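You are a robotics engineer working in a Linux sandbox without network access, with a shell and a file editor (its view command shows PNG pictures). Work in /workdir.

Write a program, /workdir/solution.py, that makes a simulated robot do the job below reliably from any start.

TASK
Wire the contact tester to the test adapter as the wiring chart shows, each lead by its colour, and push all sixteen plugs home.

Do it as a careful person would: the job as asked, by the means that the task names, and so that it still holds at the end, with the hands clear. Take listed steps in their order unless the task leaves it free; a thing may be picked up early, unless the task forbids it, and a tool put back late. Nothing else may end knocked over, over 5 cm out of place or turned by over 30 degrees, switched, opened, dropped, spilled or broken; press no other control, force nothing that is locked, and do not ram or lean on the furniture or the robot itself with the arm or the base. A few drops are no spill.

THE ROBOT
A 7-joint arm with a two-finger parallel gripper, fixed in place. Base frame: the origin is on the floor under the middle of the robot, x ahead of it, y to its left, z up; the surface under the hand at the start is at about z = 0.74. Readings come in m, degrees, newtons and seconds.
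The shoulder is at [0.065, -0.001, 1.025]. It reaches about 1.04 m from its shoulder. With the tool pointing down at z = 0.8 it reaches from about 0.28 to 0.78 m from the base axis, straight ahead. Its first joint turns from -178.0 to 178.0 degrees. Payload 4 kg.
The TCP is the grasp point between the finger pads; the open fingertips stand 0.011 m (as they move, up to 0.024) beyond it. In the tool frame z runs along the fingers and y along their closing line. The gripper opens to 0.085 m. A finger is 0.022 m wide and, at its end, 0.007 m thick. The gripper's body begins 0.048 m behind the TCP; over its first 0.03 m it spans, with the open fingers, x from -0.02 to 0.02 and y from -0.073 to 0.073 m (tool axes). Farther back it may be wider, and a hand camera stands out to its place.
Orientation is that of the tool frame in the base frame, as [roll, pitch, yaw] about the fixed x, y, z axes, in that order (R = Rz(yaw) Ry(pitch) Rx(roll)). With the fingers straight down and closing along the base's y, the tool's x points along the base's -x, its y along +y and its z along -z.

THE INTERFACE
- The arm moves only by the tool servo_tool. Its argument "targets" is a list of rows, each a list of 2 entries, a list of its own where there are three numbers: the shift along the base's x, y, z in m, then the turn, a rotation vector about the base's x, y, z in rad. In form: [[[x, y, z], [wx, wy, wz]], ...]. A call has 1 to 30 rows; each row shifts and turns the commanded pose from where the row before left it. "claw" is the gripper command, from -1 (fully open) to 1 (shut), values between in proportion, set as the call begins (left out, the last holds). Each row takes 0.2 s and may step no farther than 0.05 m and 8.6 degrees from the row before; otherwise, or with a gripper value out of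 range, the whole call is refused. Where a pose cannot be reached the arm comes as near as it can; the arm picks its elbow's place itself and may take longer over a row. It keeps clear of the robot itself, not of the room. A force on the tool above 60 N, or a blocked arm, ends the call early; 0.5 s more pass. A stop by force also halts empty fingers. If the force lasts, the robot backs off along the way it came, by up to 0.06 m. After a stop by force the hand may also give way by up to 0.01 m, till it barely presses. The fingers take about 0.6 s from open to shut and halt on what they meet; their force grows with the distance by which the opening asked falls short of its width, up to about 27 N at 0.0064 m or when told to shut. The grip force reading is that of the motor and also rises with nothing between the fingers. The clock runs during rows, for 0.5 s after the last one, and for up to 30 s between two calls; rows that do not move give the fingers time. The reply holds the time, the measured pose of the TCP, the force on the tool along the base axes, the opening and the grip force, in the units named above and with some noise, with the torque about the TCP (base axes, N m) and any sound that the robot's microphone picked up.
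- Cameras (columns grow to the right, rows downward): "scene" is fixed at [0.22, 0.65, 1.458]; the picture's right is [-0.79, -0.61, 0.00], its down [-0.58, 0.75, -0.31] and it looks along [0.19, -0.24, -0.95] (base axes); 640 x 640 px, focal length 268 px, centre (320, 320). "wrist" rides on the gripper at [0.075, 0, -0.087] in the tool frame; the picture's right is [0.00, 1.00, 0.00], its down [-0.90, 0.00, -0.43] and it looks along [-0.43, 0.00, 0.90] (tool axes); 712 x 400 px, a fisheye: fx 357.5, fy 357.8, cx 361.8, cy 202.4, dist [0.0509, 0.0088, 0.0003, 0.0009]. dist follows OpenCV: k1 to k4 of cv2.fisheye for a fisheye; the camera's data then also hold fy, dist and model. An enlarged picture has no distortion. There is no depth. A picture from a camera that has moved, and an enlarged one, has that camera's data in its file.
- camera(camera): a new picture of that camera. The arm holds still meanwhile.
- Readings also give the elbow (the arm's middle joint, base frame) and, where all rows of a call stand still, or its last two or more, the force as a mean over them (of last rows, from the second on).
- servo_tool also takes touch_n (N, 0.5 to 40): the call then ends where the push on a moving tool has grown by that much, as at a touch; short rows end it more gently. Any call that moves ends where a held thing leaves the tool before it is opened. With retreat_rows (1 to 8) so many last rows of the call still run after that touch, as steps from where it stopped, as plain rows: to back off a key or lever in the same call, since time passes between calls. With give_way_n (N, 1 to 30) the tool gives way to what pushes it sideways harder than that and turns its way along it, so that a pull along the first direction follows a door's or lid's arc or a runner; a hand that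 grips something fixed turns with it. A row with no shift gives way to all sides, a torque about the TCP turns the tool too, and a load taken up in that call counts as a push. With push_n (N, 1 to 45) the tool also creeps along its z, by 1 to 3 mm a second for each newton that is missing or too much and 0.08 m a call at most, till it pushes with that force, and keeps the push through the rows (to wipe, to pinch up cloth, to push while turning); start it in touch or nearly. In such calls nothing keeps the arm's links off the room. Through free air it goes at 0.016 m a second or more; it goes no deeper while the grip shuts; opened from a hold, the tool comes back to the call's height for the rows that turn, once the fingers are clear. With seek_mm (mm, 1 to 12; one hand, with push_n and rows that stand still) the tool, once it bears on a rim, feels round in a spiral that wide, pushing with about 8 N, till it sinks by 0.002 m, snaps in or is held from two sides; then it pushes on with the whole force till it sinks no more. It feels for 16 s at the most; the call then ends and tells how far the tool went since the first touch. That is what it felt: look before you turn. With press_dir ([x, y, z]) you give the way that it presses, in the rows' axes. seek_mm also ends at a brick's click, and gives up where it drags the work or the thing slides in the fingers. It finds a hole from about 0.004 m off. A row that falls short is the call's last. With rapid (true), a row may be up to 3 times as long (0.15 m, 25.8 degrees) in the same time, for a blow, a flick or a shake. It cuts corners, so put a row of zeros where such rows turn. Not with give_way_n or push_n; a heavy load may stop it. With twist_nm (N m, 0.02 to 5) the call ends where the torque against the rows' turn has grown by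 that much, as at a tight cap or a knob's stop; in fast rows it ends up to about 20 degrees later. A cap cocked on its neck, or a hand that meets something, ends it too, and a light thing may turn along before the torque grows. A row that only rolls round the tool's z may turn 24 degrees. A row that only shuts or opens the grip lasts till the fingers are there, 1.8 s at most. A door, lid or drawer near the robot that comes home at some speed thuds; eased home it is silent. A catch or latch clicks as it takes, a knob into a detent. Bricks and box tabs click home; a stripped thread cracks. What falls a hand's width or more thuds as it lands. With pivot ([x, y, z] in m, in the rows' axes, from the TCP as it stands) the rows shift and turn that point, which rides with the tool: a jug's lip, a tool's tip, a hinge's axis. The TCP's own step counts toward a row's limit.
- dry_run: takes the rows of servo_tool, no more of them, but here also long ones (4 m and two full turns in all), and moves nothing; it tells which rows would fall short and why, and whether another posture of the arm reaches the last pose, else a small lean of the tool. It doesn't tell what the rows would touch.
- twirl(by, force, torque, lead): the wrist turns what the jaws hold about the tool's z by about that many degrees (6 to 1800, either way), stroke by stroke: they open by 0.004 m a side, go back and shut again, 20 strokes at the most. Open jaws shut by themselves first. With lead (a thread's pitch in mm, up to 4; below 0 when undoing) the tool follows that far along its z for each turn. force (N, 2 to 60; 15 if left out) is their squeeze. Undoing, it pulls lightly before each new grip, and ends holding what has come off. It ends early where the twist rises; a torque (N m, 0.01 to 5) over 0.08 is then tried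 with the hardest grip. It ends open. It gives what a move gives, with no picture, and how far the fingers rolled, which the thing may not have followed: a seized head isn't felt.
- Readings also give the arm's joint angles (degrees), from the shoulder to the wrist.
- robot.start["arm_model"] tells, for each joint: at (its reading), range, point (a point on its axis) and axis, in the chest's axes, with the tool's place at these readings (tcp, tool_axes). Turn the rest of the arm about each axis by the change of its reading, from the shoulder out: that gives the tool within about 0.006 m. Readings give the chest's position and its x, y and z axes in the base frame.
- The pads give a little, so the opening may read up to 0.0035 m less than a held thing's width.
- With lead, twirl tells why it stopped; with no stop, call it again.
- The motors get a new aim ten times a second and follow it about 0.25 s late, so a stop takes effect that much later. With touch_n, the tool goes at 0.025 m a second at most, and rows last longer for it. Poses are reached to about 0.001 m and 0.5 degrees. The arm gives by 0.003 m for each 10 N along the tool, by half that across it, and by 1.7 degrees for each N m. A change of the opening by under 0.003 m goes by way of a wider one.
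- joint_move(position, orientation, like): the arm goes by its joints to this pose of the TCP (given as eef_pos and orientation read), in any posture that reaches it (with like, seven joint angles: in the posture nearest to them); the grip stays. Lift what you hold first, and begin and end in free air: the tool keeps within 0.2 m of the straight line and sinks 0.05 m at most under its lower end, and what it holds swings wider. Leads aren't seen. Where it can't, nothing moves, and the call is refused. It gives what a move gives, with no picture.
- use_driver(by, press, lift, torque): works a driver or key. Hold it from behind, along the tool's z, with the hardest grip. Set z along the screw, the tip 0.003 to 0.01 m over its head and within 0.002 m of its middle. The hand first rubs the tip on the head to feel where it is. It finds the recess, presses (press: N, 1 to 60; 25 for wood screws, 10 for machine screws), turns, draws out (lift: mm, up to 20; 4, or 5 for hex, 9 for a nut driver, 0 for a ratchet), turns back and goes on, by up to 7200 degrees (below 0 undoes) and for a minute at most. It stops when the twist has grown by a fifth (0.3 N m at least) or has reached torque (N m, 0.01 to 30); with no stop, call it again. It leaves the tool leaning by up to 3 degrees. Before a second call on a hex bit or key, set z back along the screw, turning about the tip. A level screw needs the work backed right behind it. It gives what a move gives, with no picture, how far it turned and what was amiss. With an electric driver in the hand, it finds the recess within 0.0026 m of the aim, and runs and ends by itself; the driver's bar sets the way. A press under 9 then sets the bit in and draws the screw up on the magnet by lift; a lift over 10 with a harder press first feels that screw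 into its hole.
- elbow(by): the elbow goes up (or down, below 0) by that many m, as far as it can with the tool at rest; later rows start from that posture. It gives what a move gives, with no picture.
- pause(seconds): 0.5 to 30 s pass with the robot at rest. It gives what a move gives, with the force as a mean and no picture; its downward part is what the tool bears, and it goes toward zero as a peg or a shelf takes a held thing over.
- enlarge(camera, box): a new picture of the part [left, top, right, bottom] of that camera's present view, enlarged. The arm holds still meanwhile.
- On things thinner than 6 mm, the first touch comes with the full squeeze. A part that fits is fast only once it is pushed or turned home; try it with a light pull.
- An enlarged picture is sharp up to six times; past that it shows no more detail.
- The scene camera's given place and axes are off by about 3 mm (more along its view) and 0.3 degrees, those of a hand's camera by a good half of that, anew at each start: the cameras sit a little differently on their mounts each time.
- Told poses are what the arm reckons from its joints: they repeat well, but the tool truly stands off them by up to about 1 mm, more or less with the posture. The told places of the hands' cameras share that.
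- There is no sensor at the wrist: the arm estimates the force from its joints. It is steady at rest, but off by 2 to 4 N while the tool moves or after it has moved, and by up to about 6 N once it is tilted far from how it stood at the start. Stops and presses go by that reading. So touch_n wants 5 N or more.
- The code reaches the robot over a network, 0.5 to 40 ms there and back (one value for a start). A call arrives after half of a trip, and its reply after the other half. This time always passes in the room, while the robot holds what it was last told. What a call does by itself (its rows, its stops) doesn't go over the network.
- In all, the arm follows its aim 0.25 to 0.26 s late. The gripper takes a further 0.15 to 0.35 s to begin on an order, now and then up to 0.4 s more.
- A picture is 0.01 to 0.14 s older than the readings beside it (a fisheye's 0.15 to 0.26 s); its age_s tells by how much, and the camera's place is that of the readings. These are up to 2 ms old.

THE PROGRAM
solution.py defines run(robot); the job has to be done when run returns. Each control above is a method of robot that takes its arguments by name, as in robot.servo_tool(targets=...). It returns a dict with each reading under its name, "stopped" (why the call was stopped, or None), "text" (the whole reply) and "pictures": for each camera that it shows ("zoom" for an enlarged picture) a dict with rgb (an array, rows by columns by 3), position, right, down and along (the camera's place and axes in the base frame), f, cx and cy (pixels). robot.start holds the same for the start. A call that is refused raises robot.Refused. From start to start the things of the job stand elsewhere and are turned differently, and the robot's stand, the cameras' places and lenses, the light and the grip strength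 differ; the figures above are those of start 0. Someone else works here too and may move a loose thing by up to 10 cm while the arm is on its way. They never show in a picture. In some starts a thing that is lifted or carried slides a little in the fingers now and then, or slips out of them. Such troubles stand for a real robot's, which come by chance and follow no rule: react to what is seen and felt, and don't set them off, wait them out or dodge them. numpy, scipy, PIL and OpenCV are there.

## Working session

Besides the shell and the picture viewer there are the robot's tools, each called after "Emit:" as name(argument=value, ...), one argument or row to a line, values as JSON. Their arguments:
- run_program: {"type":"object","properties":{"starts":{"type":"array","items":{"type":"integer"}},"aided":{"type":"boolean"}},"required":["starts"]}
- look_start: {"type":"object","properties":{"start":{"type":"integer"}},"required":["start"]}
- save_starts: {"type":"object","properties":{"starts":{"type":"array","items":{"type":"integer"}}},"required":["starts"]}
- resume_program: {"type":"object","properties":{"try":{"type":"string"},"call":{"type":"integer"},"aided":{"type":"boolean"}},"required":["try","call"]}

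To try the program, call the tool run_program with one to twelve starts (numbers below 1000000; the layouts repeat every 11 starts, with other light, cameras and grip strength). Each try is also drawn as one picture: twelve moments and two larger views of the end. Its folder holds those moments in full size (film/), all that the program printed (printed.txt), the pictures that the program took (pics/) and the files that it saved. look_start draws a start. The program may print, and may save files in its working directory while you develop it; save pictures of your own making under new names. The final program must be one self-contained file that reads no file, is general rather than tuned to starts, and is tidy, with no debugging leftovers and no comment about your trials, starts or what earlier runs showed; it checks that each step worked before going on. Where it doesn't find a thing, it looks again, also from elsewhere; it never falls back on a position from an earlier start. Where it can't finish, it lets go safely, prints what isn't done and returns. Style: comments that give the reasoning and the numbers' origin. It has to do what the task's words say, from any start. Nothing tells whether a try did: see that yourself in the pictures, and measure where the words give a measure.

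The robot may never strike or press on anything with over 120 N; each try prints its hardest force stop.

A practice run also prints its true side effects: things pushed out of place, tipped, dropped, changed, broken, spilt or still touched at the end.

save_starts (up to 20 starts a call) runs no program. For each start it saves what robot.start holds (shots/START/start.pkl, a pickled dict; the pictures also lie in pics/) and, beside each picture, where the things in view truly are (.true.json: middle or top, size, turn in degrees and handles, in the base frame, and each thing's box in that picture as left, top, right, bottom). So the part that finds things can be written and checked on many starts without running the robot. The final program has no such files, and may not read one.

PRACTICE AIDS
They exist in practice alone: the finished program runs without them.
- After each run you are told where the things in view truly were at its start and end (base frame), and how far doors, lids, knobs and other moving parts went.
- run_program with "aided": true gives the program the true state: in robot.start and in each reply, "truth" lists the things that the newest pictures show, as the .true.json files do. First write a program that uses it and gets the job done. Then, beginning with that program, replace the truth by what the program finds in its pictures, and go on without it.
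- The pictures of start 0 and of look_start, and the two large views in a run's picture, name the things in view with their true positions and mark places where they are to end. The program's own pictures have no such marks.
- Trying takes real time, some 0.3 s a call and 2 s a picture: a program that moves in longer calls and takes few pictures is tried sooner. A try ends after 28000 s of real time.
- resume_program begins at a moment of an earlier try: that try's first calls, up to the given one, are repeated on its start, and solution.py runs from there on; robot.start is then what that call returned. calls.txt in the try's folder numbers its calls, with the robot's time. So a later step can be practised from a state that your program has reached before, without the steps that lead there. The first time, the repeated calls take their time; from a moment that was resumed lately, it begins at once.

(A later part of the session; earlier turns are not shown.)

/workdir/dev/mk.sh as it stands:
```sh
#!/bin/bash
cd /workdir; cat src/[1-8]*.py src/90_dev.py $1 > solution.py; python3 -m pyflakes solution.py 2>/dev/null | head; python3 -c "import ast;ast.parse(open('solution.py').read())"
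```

```bash
cd /workdir; cat src/60_job.py src/90_dev.py
```

```text
# ---------------------------------------------------------------------------
# The job
# ---------------------------------------------------------------------------
MOST_STEPS = 18                             # for one plug; then it gives up on that lead
ALL_STEPS, MOST_INSPECTIONS = 90, 10        # for the whole job
Choice = collections.namedtuple("Choice", "cost plug grasp clutter views")


class Job:
    def __init__(self, robot):
        self.robot = robot
        self.mishaps = Trouble, robot.Refused
        self.arm = Arm(robot)
        self.worker = Worker(self.arm)
        self.chart = {}         # colour: its two sockets
        self.sides = {}         # colour: the side on which the lead was last seen
        self.problems = {}      # colour: the latest mishap with that lead
        self.doubtful = []      # sockets whose plugs the last inspection didn't see home
        self.steps = collections.Counter()      # colour: the steps spent on that lead's next plug
        self.urgent = None      # the colour of a lead that is in another one's way
        self.strained = set()   # sockets whose wire was tugged since their plug went in

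    def find_bench(self):
        scene, start = self.robot.start["pictures"]["scene"], self.arm.pose_base
        for _ in range(3):
            try:
                return calibrate(self.arm, scene)
            except self.mishaps:
                # Back out of the scene camera's way, for a new picture.
                self.arm.travel([self.arm.to_bench(*start)])
                scene = self.robot.camera(camera="scene")["pictures"]["scene"]
        raise Trouble("the tester and the adapter weren't found")

    def survey(self, *where):
        """Like the worker's survey, but with a second go; no views if the arm can't get there."""
        for _ in range(2):
            with contextlib.suppress(*self.mishaps):
                return self.worker.survey(*where)
            log("TROUBLE survey")  #D
        return []

    def study_chart(self):
        """Reads the chart from one place after another, till two readings agree."""
        middle, readings = CHART_CORNER + CHART_WIDTH / 2 * EX + 0.15 * CHART_UP, []
        for sight, distance in [((0, 1, -1.4), 0.42), ((0, 1, -0.9), 0.45), ((0.3, 1, -0.7), 0.5)]:
            for view in self.survey(middle, sight, distance, EX):
                with contextlib.suppress(Trouble):
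                    readings.append(read_chart(view))
                    if readings.count(readings[-1]) == 2:
                        return readings[-1]
        raise Trouble("the chart can't be read")

    def prepare(self):
        self.find_bench()
        self.chart = self.study_chart()
        log(self.chart)  #D
        surveys = [self.survey(side) for side in SIDES]
        for colour in self.chart:
            found = [views and find_plugs(views, colour)[:2] for views in surveys]
            self.sides[colour] = SIDES[np.argmax([sum(plug.score ** 4 for plug in plugs) for plugs in found])]

    # ----- one lead -----

    def anchor(self, colour):
        """A socket that has a plug of this lead in it, or None."""
        return next((name for name in self.chart[colour] if name in self.worker.plugged), None)

    def open_leads(self):
        return [colour for colour, names in self.chart.items()
                if self.steps[colour] < MOST_STEPS and not set(names) <= set(self.worker.plugged)]

    def lead_on(self, colour, views):
        """An unfinished lead that lies across this one, or None. Shadows can pass for black wire."""
        shown = all if colour == "black" else any
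        return next((other for other in self.open_leads() if other != colour
                     and shown(lies_on(view, other, colour) for view in views)), None)

    def is_loose_plug(self, plug, colour, views):
        # Plugs in plain sight score over 0.7. On the boxes and the chart, look-alikes reach
        # about 0.62, and dark gaps more.
        limit = (0.5 if in_the_open(plug.centre) else 0.64) + 0.12 * (colour == "black")
        standing = any(norm(plug.centre - SOCKETS[name] - 0.02 * UP) < 0.015 for name in self.worker.plugged)
        on_chart = plug.centre[1] > CHART_CORNER[1] and plug.centre[2] > PANEL_Z
        return not (standing or on_chart) and (plug.score > limit or plainly_outlined(views, plug))

    def search(self, colour):
        """Looks in one place after another; yields the loose plugs of a colour where it sees any."""
        side, lying = self.sides[colour], []
        outward = np.sign(side[0] - PANEL_MIDDLE[0]) * EX
        places = [(side, -UP), (side + 0.08 * outward + 0.13 * EY, -UP),
                  (PANEL_MIDDLE + 0.1 * outward, -UP), (PANEL_MIDDLE - 0.1 * outward, -UP),
                  (side - 0.12 * EY, (0, 0.5, -1)), (SIDES.sum(axis=0) - side, -UP)]
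        for views in filter(None, itertools.starmap(self.survey, places)):
            lying.append(lying_points(views, set(PAINTS) - {colour}))
            self.worker.lying = np.vstack(lying)
            plugs = [plug for plug in find_plugs(views, colour) if self.is_loose_plug(plug, colour, views)]
            log(colour, "x", plugs)  #D
            if plugs:
                yield plugs, views

    def options(self, colour):
        """A Choice for each loose plug seen, the best first. It looks till it has a good one, or all."""
        choices, loose = [], 1 if self.anchor(colour) else 2
        for plugs, views in self.search(colour):
            clutter = Clutter(views)
            for plug in plugs[:loose]:
                plug = sharpen_plug(views, plug) if plug.axis[2] else plug
                grasp = self.worker.plan_grasp(colour, plug, clutter)
                cost = grasp.cost if grasp else 100 + norm(plug.centre - self.arm.shoulder)
                cost += 20 * (not in_the_open(plug.centre)) + 60 * max(0.7 - plug.score, 0)
                choices.append(Choice(cost, plug, grasp, clutter, views))
            if any(choice.cost < 20 for choice in choices) or sum(plug.score > 0.72 for plug in plugs) >= loose:
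                break
        return sorted(choices, key=lambda choice: choice.cost)

    def shift(self, colour, choices):
        """Moves one of these plugs to where it is easier to take. Returns whether it did."""
        worker = self.worker
        return (any(worker.tow(c.plug, trace_wire(c.views, colour, c.plug), c.clutter) for c in choices)
                or worker.roll_clear(choices[0].plug, choices[0].clutter)
                or any(worker.sweep(c.plug, c.clutter) for c in choices))

    def fish(self, colour, place):
        """Fetches a plug that the fingers can't get at onto the open mat, by its plugged twin."""
        worker, anchor = self.worker, self.anchor(colour)
        log("FISH", colour, anchor, place)  #D
        self.sides[colour] = side_of(SOCKETS[anchor])
        worker.straddle(anchor, None)
        worker.unplug(anchor)
        worker.haul(place, self.sides[colour])
        worker.insert(colour, anchor, None)

    def advance(self, colour):
        """One step toward having both plugs of a lead in. A plug takes one step if all goes well;
        after more, now and then another means is tried than the one that seems best."""
        self.steps[colour] += 1
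        worker, step, anchor = self.worker, self.steps[colour], self.anchor(colour)
        choices = self.options(colour)
        best = choices[0] if choices else None
        # A lead that lies across this one would be carried along and fall between the boxes.
        self.urgent = self.lead_on(colour, best.views) if best and anchor and step < 5 else None
        if self.urgent:
            log("UNDER", self.urgent)  #D
            return
        # Grasps that cost over 7 are far askew, shallow or crowded, and often lose the plug.
        if best and step % 3 and (best.grasp is None or best.grasp.cost > 7) and self.shift(colour, choices[:2]):
            return
        if anchor and (not best or best.cost > (100, 26)[step % 2] or step % 4 == 0):
            self.fish(colour, best.plug.centre if best else SOCKETS[anchor])
            self.steps[colour] += -step % 4
            return
        if not best or best.grasp is None:
            raise Trouble(f"no {colour} plug can be taken")
        _, plug, grasp, clutter, views = best
        self.sides[colour] = side = side_of(SOCKETS[anchor] if anchor else plug.centre)
        worker.pick(colour, plug, grasp, clutter, views)
        if not anchor:
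            twin = max((other.plug for other in choices if norm(other.plug.centre - plug.centre) > 0.011),
                       key=score_of, default=None)
            # A twin that may lie among the standing plugs is lifted out before anything drags it.
            place = twin.centre if twin and in_the_open(twin.centre) else worker.haul((twin or plug).centre, side)
            if twin and in_the_open(twin.at(-LOOP)) and self.lead_on(colour, views):
                place = twin.at(-LOOP)      # it is drawn out under the other lead, which stays down
            worker.straighten(None)
            worker.haul(place, side)
        name = min(set(self.chart[colour]) - {anchor}, key=lambda name: abs(SOCKETS[name][0] - side[0]))
        worker.insert(colour, name, anchor)
        worker.misses.clear()
        self.steps[colour] = 0

    def recover(self, colour, mishap):
        """Empties the hand after a mishap, putting a plug down on the mat if it can."""
        worker, self.problems[colour] = self.worker, mishap
        log("TROUBLE", mishap)  #D
        shot(self.arm)  #D
        with contextlib.suppress(*self.mishaps):
            if worker.held is not None:
                worker.expect_plug()
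                worker.put_down(self.sides[colour])
        with contextlib.suppress(*self.mishaps):
            worker.let_go()

    # ----- all of them -----

    def inspect(self):
        """The sockets whose plugs can't be seen home from any of several sides, with the gaps under
        them. From this far a gap is good to about 0.5 mm, so a reading over that calls for more views."""
        plugged, views, gaps = self.worker.plugged, [], {}
        for names, inward in [("12345678", EX), ("ABCDEFGH", -EX)]:
            names = [name for name in names if name in plugged]
            for sight in (0.4 * EY + 0.8 * inward, EY - 0.2 * inward, 0.4 * EY - 0.8 * inward):
                if not names:
                    break
                middle = np.mean([SOCKETS[name] for name in names], axis=0)
                views += self.survey(middle + 0.02 * UP, sight - UP, 0.25, 0 * EX)
                gaps.update({name: standing_gap(views, SOCKETS[name], plugged[name]) for name in names})
                log("inspect", {k: round(gaps[k] * 1000, 2) for k in names})  #D
                names = [name for name in names if gaps[name] > HOME_GAP]
        return {name: gap for name, gap in gaps.items() if gap > 0.0009 or name in self.strained}

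    def make_sure(self, name, gap):
        """Presses a doubtful plug and looks at it closely. Returns whether that was all it needed.
        A gap that was plain from afar has to be gone at the next inspection, else the plug is set anew."""
        worker, socket, colour = self.worker, SOCKETS[name], self.worker.plugged[name]
        plain = 0.0016 < gap < np.inf
        log("INSPECT", name)  #D
        self.strained.discard(name)
        try:
            twin = next(other for other in self.chart[colour] if other != name)
            R = tool_axes(heading_of(worker.plan_stance(name, STANDING_HOLD, twin)[:, 0]), 90.0)
            worker.go(np.append(socket[:2], OVER_WIRES + fingertip(0)), R, opening=PICK_OPENING)
            pressed = worker.press(name, socket)
            proud = not pressed and (worker.seen_home(socket) is False or plain and name in self.doubtful)
            worker.let_go()
            if not proud:
                return pressed or not plain
            worker.straddle(name, twin)
            worker.unplug(name)
            worker.insert(colour, name, self.anchor(colour), rake=0.025)
        except self.mishaps as mishap:
            self.recover(colour, mishap)
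        return False

    def wire(self):
        """Connects the leads, those with the most slack first so that it lies under the others. Work
        on one lead can pull at another, so all are inspected and mended at the end, and as soon as
        there is cause, while few wires are in the way."""
        def cause():
            return self.arm.popped or self.worker.unsure

        def rank(colour):       # a stubborn lead waits for the others after every six steps
            span = norm(np.subtract(*map(SOCKETS.get, self.chart[colour])))
            return self.steps[colour] // 6, span.round(3)

        count = itertools.count()
        for _ in range(MOST_INSPECTIONS):
            while self.open_leads() and not cause() and next(count) < ALL_STEPS:
                colour, self.urgent = self.urgent or min(self.open_leads(), key=rank), None
                anchor, tugs = self.anchor(colour), self.arm.tugs
                try:
                    self.advance(colour)
                except self.mishaps as mishap:
                    self.recover(colour, mishap)
                if anchor and self.arm.tugs > tugs:
                    self.strained.add(anchor)
                if overdue(self.arm): return  #D
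            self.arm.popped = self.worker.unsure = False
            self.doubtful = [name for name, gap in self.inspect().items() if not self.make_sure(name, gap)]
            if not (self.open_leads() or self.doubtful or cause()):
                break

    def undone(self):
        return [name for name in SOCKETS if name in self.doubtful or name not in self.worker.plugged]

    def stand_clear(self):
        with contextlib.suppress(*self.mishaps):
            self.worker.let_go()
            self.worker.go(*self.arm.viewpoint(PANEL_MIDDLE, 0.4, tool_axes(90.0, 65.0), above=9),
                           opening=FULL_OPENING)
            self.arm.look(PANEL_MIDDLE, 300); log("panel")  #D


def run(robot):
    job = Job(robot)
    try:
        job.prepare()
        job.wire()
    except job.mishaps as mishap:
        print(f"Stopped: {mishap}")
    if job.chart:
        job.stand_clear()
    undone = job.undone()
    print(f"Not done: sockets {', '.join(undone)}" if undone else "All sixteen plugs are home.")
    for colour, problem in job.problems.items():
        if set(job.chart[colour]) & set(undone):
            print(f"The {colour} lead: {problem}")


import time as _time, pickle as _pickle
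np.set_printoptions(precision=4, suppress=True, linewidth=200, legacy="1.25")
_T0 = _time.time(); _ARM = [None]; _N = [0]; _VIEWS = []
def log(*a):
    arm = _ARM[0]
    a = [round(float(x), 4) if isinstance(x, (float, np.floating)) else x for x in a]
    with open("log.txt", "a") as f:
        print("[%d %.0f/%.0f]" % (_N[0], arm.reply.get("time_s", 0) if arm else 0, _time.time() - _T0), *a, file=f)
def dump(name, *a):
    _pickle.dump(a, open(name + ".pkl", "wb"))
class _Count:
    def __init__(s, r): s._r = r; s.start = r.start; s.Refused = r.Refused
    def __getattr__(s, k):
        def f(**kw):
            _N[0] += 1
            r = getattr(s._r, k)(**kw)
            s.truth = r.get("truth")
            if r.get("stopped") and "as much as was asked" not in r["stopped"]: log("STOP", r["stopped"][:200])
            if "would fall short" in r: log("DRY", r["text"][:200])
            odd = [l for l in r["text"].splitlines() if l.split(":")[0] not in r and k == "servo_tool" and not l.startswith("stopped")]
            if odd: log("ODD", str(odd)[:250])
            if r.get("heard"): log("HEARD", r["heard"])
            return r
        return f
_look = Arm.look
def _look2(self, target, size=400):
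    v = _look(self, target, size)
    v.n = _N[0]
    with open("views.pkl", "ab") as f:
        _pickle.dump(dict(n=_N[0], f=v.f, cx=v.centre[0], cy=v.centre[1], place=v.place, axes=v.axes, tool=v.tool, opening=v.opening, truth=self.robot.truth, origin=self.origin, frame=self.frame, sum=int(v.rgb.sum())), f)
    return v
Arm.look = _look2
_init = Arm.__init__
def _init2(self, robot):
    _init(self, _Count(robot)); _ARM[0] = self
    log("wall", _time.strftime("%H:%M:%S"))
Arm.__init__ = _init2
def overdue(arm): return arm.reply["time_s"] > 3100
def shot(arm, half=90):
    if not hasattr(arm, "scene"): arm.scene = arm.robot.camera(camera="scene")["pictures"]["scene"]
    px = np.clip(View(arm.scene, *told_pose(arm.scene)).pixel(np.append(arm.pose_base[0][:2], 0.37 + arm.pose_base[0][2] / 2)), half, 640 - half)
    r = arm.robot.enlarge(camera="scene", box=[int(px[0] - half), int(px[1] - half), int(px[0] + half), int(px[1] + half)])
    cv2.imwrite("shot_%04d.jpg" % _N[0], r["pictures"]["zoom"]["rgb"][..., ::-1])
```

```bash
cd /workdir; cat src/25_see.py src/30_bench.py src/35_chart.py; for r in runs/035_*; do echo $r $(grep -E "panel$" $r/log.txt | cut -c1-30); done; cat dev/m.py
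```

```text
# ---------------------------------------------------------------------------
# Fitting by edges and by colours
# ---------------------------------------------------------------------------
def climb(score, x, steps, halvings):
    """Pattern search for a maximum. `score` takes an array with a parameter set in each row."""
    moves = np.array(list(itertools.product((0, -1, 1), repeat=len(x))))
    moves = moves[np.count_nonzero(moves, axis=1) <= 3] * np.asarray(steps)
    for _ in range(halvings + 1):
        for _ in range(12):
            values = score(x + moves)
            x = x + moves[values.argmax()]
            if values.argmax() == 0:
                break
        moves = moves / 2
    return x, values.max()


def edge_map(view, sigma):
    """Colour gradients, scaled so that a step by a tenth of the brightness gives about 1."""
    gy, gx = np.gradient(blur(np.log(view.rgb + 25.0), sigma), axis=(0, 1))
    gain = np.float32(25 * np.hypot(sigma, 1))
    return gx * gain, gy * gain


def edge_support(view, edges, points, normals):
    """0 to 1 for each point: is there an edge across this (unit) normal in the picture?"""
    px = view.pixel(points)
    n = unit(view.pixel(points + 0.0005 * normals) - px).astype(np.float32)
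    gx, gy = sample(edges[0], px), sample(edges[1], px)
    across = norm(gx * n[..., :1] + gy * n[..., 1:])
    along = norm(gy * n[..., :1] - gx * n[..., 1:])
    strength = np.maximum(across - along, 0)
    return strength / (strength + 2)


def ramp(x, zero, one):
    return np.clip((x - zero) / (one - zero), 0, 1)


def in_sight(view):
    """1 where a wrist picture shows the room, 0 where the fingers are in the way."""
    mask = np.ones(view.rgb.shape[:2], np.float32)
    p, R = view.tool
    for box in finger_boxes(view.opening):
        px = view.pixel(p + box[CORNERS] @ R.T)
        cv2.fillConvexPoly(mask, cv2.convexHull(px.astype(np.int32)), 0)
    return cv2.erode(mask, np.ones((7, 7)))


def colour_gains(view):
    """The gains that put a picture in neutral light, judged by the bench's large surfaces."""
    surfaces = [((-0.40, -0.06), (-0.18, 0.28), 0, (107, 150, 154)),
                ((0.39, 0.72), (-0.18, 0.28), 0, (107, 150, 154)),
                ((-0.06, 0.39), (-0.19, -0.15), 0, (107, 150, 154)),
                ((-0.02, 0.145), (-0.11, 0.03), PANEL_Z, (218, 213, 199)),
                ((0.18, 0.345), (-0.11, 0.02), PANEL_Z, (160, 163, 177))]
    gains, weights = [np.zeros(3)], [1e-9]
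    for xs, ys, z, colour in surfaces:
        points = np.column_stack(grid(np.arange(*xs, 0.004), np.arange(*ys, 0.004), [z]))
        px = view.pixel(points)
        px = px[sample(view.known, px) > 0.99]
        if len(px) > 10:
            gains.append(np.log(colour / (np.median(sample(view.rgb, px), axis=0) + 0.5)))
            weights.append(float(len(px)) ** 2)
    return np.exp(np.average(gains, 0, weights)).astype(np.float32)


def paint_map(view, colour):
    """0 to 1 for each pixel: is it of this lead's colour? The plugs' sheen adds white, which
    leaves the hue as it is, so hue decides; white and black are the greyless extremes."""
    if not view.paints:
        view.known = in_sight(view)
        view.gains = colour_gains(view)
    if colour not in view.paints:
        neutral = blur(view.rgb, 0.8) * view.gains
        if colour == "white":       # the gains would tint what is overexposed
            neutral = np.minimum(neutral, 250 * view.gains.min())
        hue, saturation, value = cv2.split(cv2.cvtColor(neutral, cv2.COLOR_RGB2HSV))
        if colour == "white":       # the tester is cream: 9 % less blue than red
            red, _, blue = cv2.split(blur(neutral, 1) + 1)
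            fit = ramp(value, 120, 145) * ramp(saturation, 0.2, 0.13) * ramp(blue / red, 0.935, 0.965)
        elif colour == "black":     # grey on top; its flanks mirror the mat, but darker than shadows
            across = int(0.022 * view.f / view.place[2])
            shade = value / (cv2.morphologyEx(value, cv2.MORPH_CLOSE, np.ones((across, across))) + 1)
            fit = np.maximum(ramp(value, 120, 100) * ramp(saturation, 0.17, 0.1),
                             ramp(value, 110, 90) * ramp(saturation, 0.5, 0.4) * ramp(shade, 0.58, 0.48))
        else:
            low, high, pale = {"red": (-22, 10, 0.35), "orange": (12, 35, 0.45),
                               "yellow": (38, 68, 0.45), "green": (105, 162, 0.28),
                               "blue": (208, 242, 0.33), "purple": (250, 300, 0.28)}[colour]
            off = abs(wrap(hue - (low + high) / 2)) - (high - low) / 2
            fit = ramp(off, 2, -2) * ramp(saturation, pale - 0.06, pale + 0.06) * ramp(value, 35, 55)
        view.paints[colour] = (fit * view.known).astype(np.float32)
    return view.paints[colour]


# ---------------------------------------------------------------------------
# Finding the bench and calibrating the wrist camera on its sockets
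# ---------------------------------------------------------------------------
MAT_HEIGHT = 0.74       # "about", says the job; the calibration refines it


def find_panel(picture):
    """The bench's origin and frame, from the pattern of the sixteen rings in a picture. That is
    good to 2 cm with the scene camera, and to 5 mm with the wrist camera."""
    cell, half = 0.003, 66      # a ring is 6 cells wide; the pattern fits in 132 cells

    def spots(rgb):
        light = np.log(rgb.astype(np.float32) + 15)
        return np.clip(blur(light, 1) - blur(light, 3.5), -0.25, 0.25)

    xs, ys = np.arange(-0.4, 1.1, cell), np.arange(-1.0, 1.0, cell)     # the arm's reach
    seen = spots(View(picture, *told_pose(picture)).plan(xs, ys, MAT_HEIGHT + PANEL_Z))

    def match(heading):
        frame = turn(np.radians(heading) * UP)
        pattern = np.full((2 * half, 2 * half, 3), (190, 190, 180), np.uint8)
        for socket, paint in zip(SOCKETS.values(), list(PAINTS.values()) + [(80, 80, 78)] * 8):
            at = ((frame @ (socket - PANEL_MIDDLE))[:2] / cell + half) * 16
            cv2.circle(pattern, at.astype(int).tolist(), int(RING_R / cell * 16), paint, -1,
                       cv2.LINE_AA, 4)
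        _, score, _, (i, j) = cv2.minMaxLoc(cv2.matchTemplate(seen, spots(pattern), cv2.TM_CCORR))
        middle = np.array([xs[i + half], ys[j + half], MAT_HEIGHT + PANEL_Z])
        return score, heading, middle - frame @ PANEL_MIDDLE, frame

    rough = max(match(heading) for heading in range(-180, 180, 3))[1]
    return max(match(rough + d) for d in np.arange(-2, 2.1, 0.5))[2:]


def find_ring(view, near, search):
    """The pixel of the socket whose ring lies within `search` of a point, or None."""
    cell = 0.00025
    offsets = np.arange(-round((search + 0.012) / cell), round((search + 0.012) / cell) + 1) * cell
    if not view.inside(near + level(np.arange(0, 360, 45.0)) * (search + 0.012)).all():
        return None
    patch = blur(np.log(view.plan(near[0] + offsets, near[1] + offsets, near[2]) + 20.0), 1)
    gy, gx = np.gradient(patch, axis=(0, 1))
    # Edge directions as doubled angles, so that light-to-dark and dark-to-light count alike.
    edges = np.sum((gx + 1j * gy) ** 2, axis=2)
    edges /= abs(edges) + 0.03 ** 2
    around = np.add.outer(1j * np.arange(-47, 48), np.arange(-47, 48)) * cell
    weight = np.exp(-((abs(around) - RING_R) / 0.0005) ** 2)
    circle = weight / weight.sum() * np.exp(2j * np.angle(around))
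    fit = cv2.matchTemplate(*[np.dstack([a.real, a.imag]).astype(np.float32)
                              for a in (edges, circle)], cv2.TM_CCORR)
    if fit.max() < 0.55:        # under about three quarters of the rim are in sight
        return None
    j, i = ndimage.center_of_mass(np.maximum(fit - 0.8 * fit.max(), 0))
    return view.pixel(near + [offsets[47] + i * cell, offsets[47] + j * cell, 0])


def camera_by_fingers(pictures, mount):
    """The camera's place in the tool frame, from the grey flanks of the wide open finger pads.
    They lie at x = 11 mm, from 1.6 to 6.5 mm behind the gripping faces, and are 37.5 mm long."""
    tip, face = fingertip(FULL_OPENING), 0.04265
    marks = [((0.011, side * (face + y), tip - z), EY) for side in (-1, 1)
             for y in (0.0016, 0.0065) for z in np.linspace(0.008, 0.035, 6)]
    marks += [((0.011, side * (face + y), tip - z), UP) for side in (-1, 1)
              for y in np.linspace(0.0022, 0.006, 4) for z in (0.0047, 0.0375)]
    points, normals = np.array(marks).transpose(1, 0, 2)
    views = [View(picture, *mount) for picture in pictures]

    def scorer(sigma):
        maps = [edge_map(view, sigma) for view in views]
        # An edge's normal in the picture is square to the edge and to the line of sight.
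        across = unit(np.cross(np.cross(normals, EX), points - mount[0]))
        return lambda x: np.mean([edge_support(view, edges, points - x[:, None], across).mean(axis=1)
                                  for view, edges in zip(views, maps)], axis=0)

    tries = np.column_stack(grid(*[np.arange(-0.006, 0.0061, 0.0005)] * 3))
    shift, value = climb(scorer(1.0), tries[scorer(2.0)(tries).argmax()], [0.0003] * 3, 3)
    log("fingers", mount[0], mount[0] + shift, value)  #D
    return mount[0] + shift


def adjust(arm, sightings):
    """Fits the bench's pose and the camera's aim to sightings (picture, socket, pixel). Each
    picture may be off a little by itself, as the arm is. Returns the median error in pixels."""
    origin, frame = arm.origin, arm.frame
    pictures = {id(picture): picture for picture, _, _ in sightings}

    def errors(x):
        arm.origin, arm.frame = origin + x[:3], turn(x[3] * UP) @ frame
        arm.mount = arm.mount[0], turn(x[4:7]) @ arm.told_mount[1]
        views = {key: arm.wrist_view(picture) for key, picture in pictures.items()}
        offsets = dict(zip(pictures, x[7:].reshape(-1, 3)))
        misses = [views[id(picture)].pixel(socket + offsets[id(picture)]) - px
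                  for picture, socket, px in sightings]
        # Weighed against a pixel: 0.2 degrees of the told aim, 0.7 mm of the told place.
        return np.concatenate([*misses, x[4:7] / 0.0035, x[7:] / 0.0007])

    best = least_squares(errors, np.zeros(7 + 3 * len(pictures)), x_scale=0.001, loss="soft_l1").x
    log("   offs", (best[4:] * 1000).round(1))  #D
    return np.median(norm(errors(best)[:2 * len(sightings)].reshape(-1, 2)))


def calibrate(arm, scene):
    """Sets the arm's bench frame and camera mount from views of the sockets."""
    arm.origin, arm.frame = find_panel(scene)
    sightings, pictures = [], []
    for heading, dip in [(140, 75), (90, 72), (40, 75)]:
        pose = arm.viewpoint(PANEL_MIDDLE, 0.32, tool_axes(heading, dip), above=6)
        if not sightings:       # the arm may start in any posture
            with contextlib.suppress(arm.robot.Refused):
                arm.change_posture(*pose)
        arm.travel([pose], opening=FULL_OPENING, rest=2)
        pictures.append(arm.snap(PANEL_MIDDLE, 400))
        if not sightings:
            arm.origin, arm.frame = find_panel(pictures[0])
        view = arm.wrist_view(pictures[-1])
        search = 0.005 if sightings else 0.014
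        found = [(pictures[-1], socket, find_ring(view, socket, search)) for socket in SOCKETS.values()]
        sightings += [sighting for sighting in found if sighting[2] is not None]
        if len(sightings) < 8:
            raise Trouble("the sockets aren't where the scene camera suggested")
        adjust(arm, sightings)
    arm.mount = camera_by_fingers(pictures, arm.mount), arm.mount[1]
    error = adjust(arm, sightings)
    log("calib", len(sightings), error, arm.origin, heading_of(arm.frame[:, 0]), arm.shoulder)  #D
    if len(sightings) < 24 or error > 1.5:
        raise Trouble("the wrist camera's views of the sockets don't agree")


# ---------------------------------------------------------------------------
# Reading the chart: two columns of four lines, each with digit, colour bar and letter
# ---------------------------------------------------------------------------
DIGIT_SHAPES = """
..#######  .+#####..  .+#####..  ..+#####.  +#######+  .+#####+.  #########  .+#####+.
#########  ####+####  ####.###+  ..######.  +###++++.  ####.###+  +++++####  ####+####
...+#####  ###+.+###  ###..+###  ..######.  +###++...  ###..+##+  .....###+  ###..+###
...+#####  .++..####  ....####.  .##+.###.  +#######+  ###+.++..  ....###+.  +#######+
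....#####  ....###+.  ....####.  .##..###.  +##+.+###  #########  ...####..  +#######+
....#####  ..+####..  +++..+###  ###..###.  +++..+###  ###+.+###  ..####...  ###..+###
....#####  .####....  ###..+###  #########  ###+.+###  ###..+###  .+###....  ###..+###
....#####  .####++++  ####+####  #########  ####+###+  ####+###+  .####....  ####+####
....#####  +########  .+#####..  .....###.  .+#####+.  .+#####+.  .###+....  .+#####+."""
LETTER_SHAPES = """
.+#####..  ########.  .+#####+.  ########.  #########  #########  .+#####+.  ###...###
.######+.  ###+.####  ####+####  ####+####  #####++++  #####++++  ####+####  ###+.+###
.###.###.  ###+.+###  ###+.+###  ###+.+###  ####+....  ####+....  ###+.+###  ###+.+###
.###.###.  ########.  ###+..+++  ###+..###  #####+++.  ########+  ###+.....  #########
+##+.###.  ########.  ###+.....  ###+..###  #########  #########  ###+.####  #########
+##+.###.  ###+.+###  ###+..###  ###+.+###  ####+....  ####+....  ###+.+###  ###+.+###
########+  ###+.+###  ###+.+###  ###+.+###  ####.....  ####+....  ###..+###  ###+.+###
###+.+###  ####+####  ####+####  ####+###+  ####+++++  ####+....  ####+####  ###+.+###
###...###  #######+.  .+#####+.  ########.  #########  ####+....  .+####+##  ###+..###"""


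def best_order(misfits, limit):
    """Gives each row its own column, as every socket and every lead appears once on the chart."""
    rows, columns = linear_sum_assignment(misfits)
    log("chart", misfits[rows, columns].round(3), np.sort(misfits, axis=1)[:, 1].round(3))  #D
    if misfits[rows, columns].max() > limit:
        raise Trouble("the chart can't be read")
    return columns


def read_glyphs(ink, boxes, shapes):
    shapes = np.array([[[".+#".index(c) / 2 for c in word] for word in line.split()]
                       for line in shapes.strip().splitlines()]).transpose(1, 0, 2)
    glyphs = np.array([cv2.resize(ink[y:y + h, x:x + w], (9, 9), interpolation=cv2.INTER_AREA)
                       for x, y, w, h in boxes])
    return best_order(np.mean((glyphs[:, None] - shapes) ** 2, axis=(2, 3)), 0.1)


def read_chart(view):
    """The two sockets of each lead, by its colour."""
    across, up = np.meshgrid(np.arange(-0.02, CHART_WIDTH + 0.02, 0.0005),
                             np.arange(CHART_HEIGHT, 0.03, -0.0005))
    points = CHART_CORNER + across[..., None] * EX + up[..., None] * CHART_UP
    sheet = blur(sample(view.rgb, view.pixel(points)), 1)
    sheet /= cv2.morphologyEx(sheet, cv2.MORPH_CLOSE, np.ones((45, 45))) + 1    # the paper becomes 1
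    ink = ((sheet.max(axis=2) < 0.55) & view.inside(points, 5)).astype(np.float32)
    # The sockets' names are the only print that is about 20 mm wide and 38 mm tall, and they
    # stand in columns of four.
    boxes = [tuple(box[:4]) for box in cv2.connectedComponentsWithStats(ink.astype(np.uint8))[2]
             if 20 < box[2] < 54 and 64 < box[3] < 90]
    middles = np.array([x + w / 2 for x, _, w, _ in boxes])
    boxes = sorted(box for box, x in zip(boxes, middles) if np.sum(abs(middles - x) < 25) == 4)
    if len(boxes) != 16:
        raise Trouble("the chart isn't wholly in sight")
    columns = [sorted(boxes[i:i + 4], key=lambda box: box[1]) for i in range(0, 16, 4)]
    digits, letters = columns[0] + columns[2], columns[1] + columns[3]
    bars = np.array([sheet[y + h * 3 // 4, x + w + 40:end - 40].mean(axis=0)
                     for (x, y, w, h), (end, *_) in zip(digits, letters)])
    colours = best_order(norm(bars[:, None] - np.array(list(PAINTS.values())) / 220), 0.35)
    return {list(PAINTS)[c]: ("12345678"[d], "ABCDEFGH"[a]) for c, d, a in zip(
        colours, read_glyphs(ink, digits, DIGIT_SHAPES), read_glyphs(ink, letters, LETTER_SHAPES))}


runs/035_start125 [345 821/1170] panel
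runs/035_start128 [223 489/675] panel
runs/035_start51 [224 501/743] panel
runs/035_start57 [241 520/768] panel
runs/035_start58 [214 476/690] panel
runs/035_start61 [299 676/895] panel
runs/035_start62 [222 486/704] panel
runs/035_start72 [381 911/1244] panel
runs/035_start75 [215 482/684] panel
runs/035_start93 [253 585/785] panel
"python3 m.py cols size run:start:n[:x,y,half] ... (n: nearest view at or before; s<n>: scene shot)"
from lib import *
import re
ims=[];L=[]
for a in sys.argv[3:]:
    r,s,n,*c=a.split(':'); run='%s_start%s'%(r,s); d=glob.glob('/workdir/runs/*'+run)[0]
    if n[0]=='s':
        f=min(glob.glob(d+'/shot_*.jpg'),key=lambda f:abs(int(f[-8:-4])-int(n[1:]))); ims.append(np.array(Image.open(f))); L.append(s+' '+f[-8:-4]); continue
    V=views(run,set(range(int(n)-25,int(n)+1))); v=V[max(V)]; im=v.rgb
    if c:
        x,y,z,h=map(float,c[0].split(',')); px=v.pixel(np.array([x,y,z])/1000); h=int(h/1000*v.f/norm(v.place-np.array([x,y,z])/1000))
        im=cv2.getRectSubPix(im,(2*h,2*h),tuple(map(float,px)))
    ims.append(im);L.append('%s %d'%(s,v.n))
mont(ims,'../pics/a.png',int(sys.argv[1]),int(sys.argv[2]),L)
```

```bash
cd /workdir/dev; python3 m.py 4 450 035:125:345 035:128:223 035:51:224 035:57:241 035:58:214 035:61:299 035:62:222 035:72:381 035:75:215 035:93:253
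```

```text
(no output)
```

View /workdir/pics/a.png

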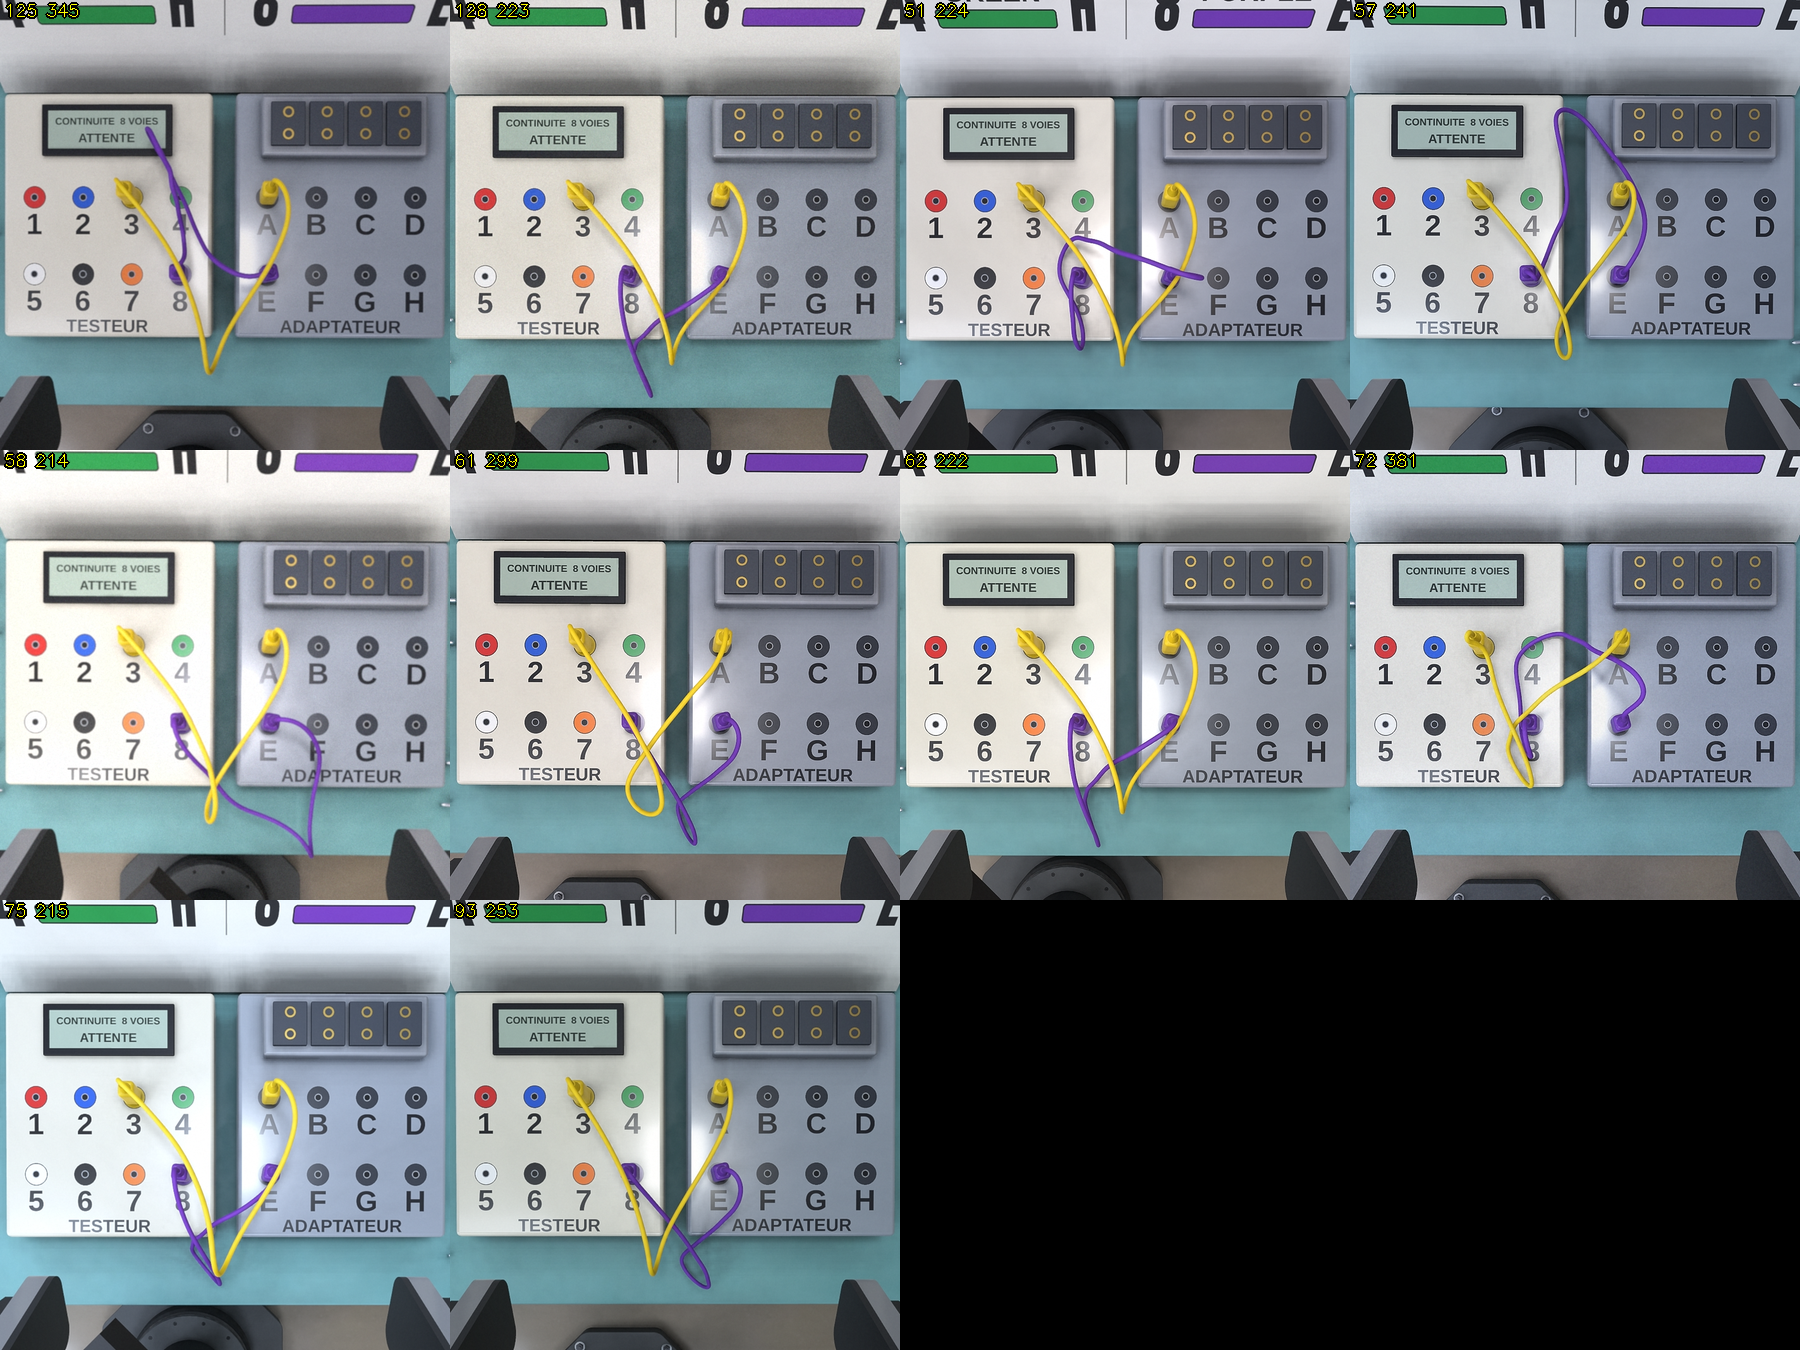

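```bash
cd /workdir; dev/mk.sh dev/e0.py; wc -l solution.py; df -h /workdir | tail -1; du -sh runs
```

```text
2289 solution.py
/dev/vda        252G   13G   69G  16% /
11G	runs
```

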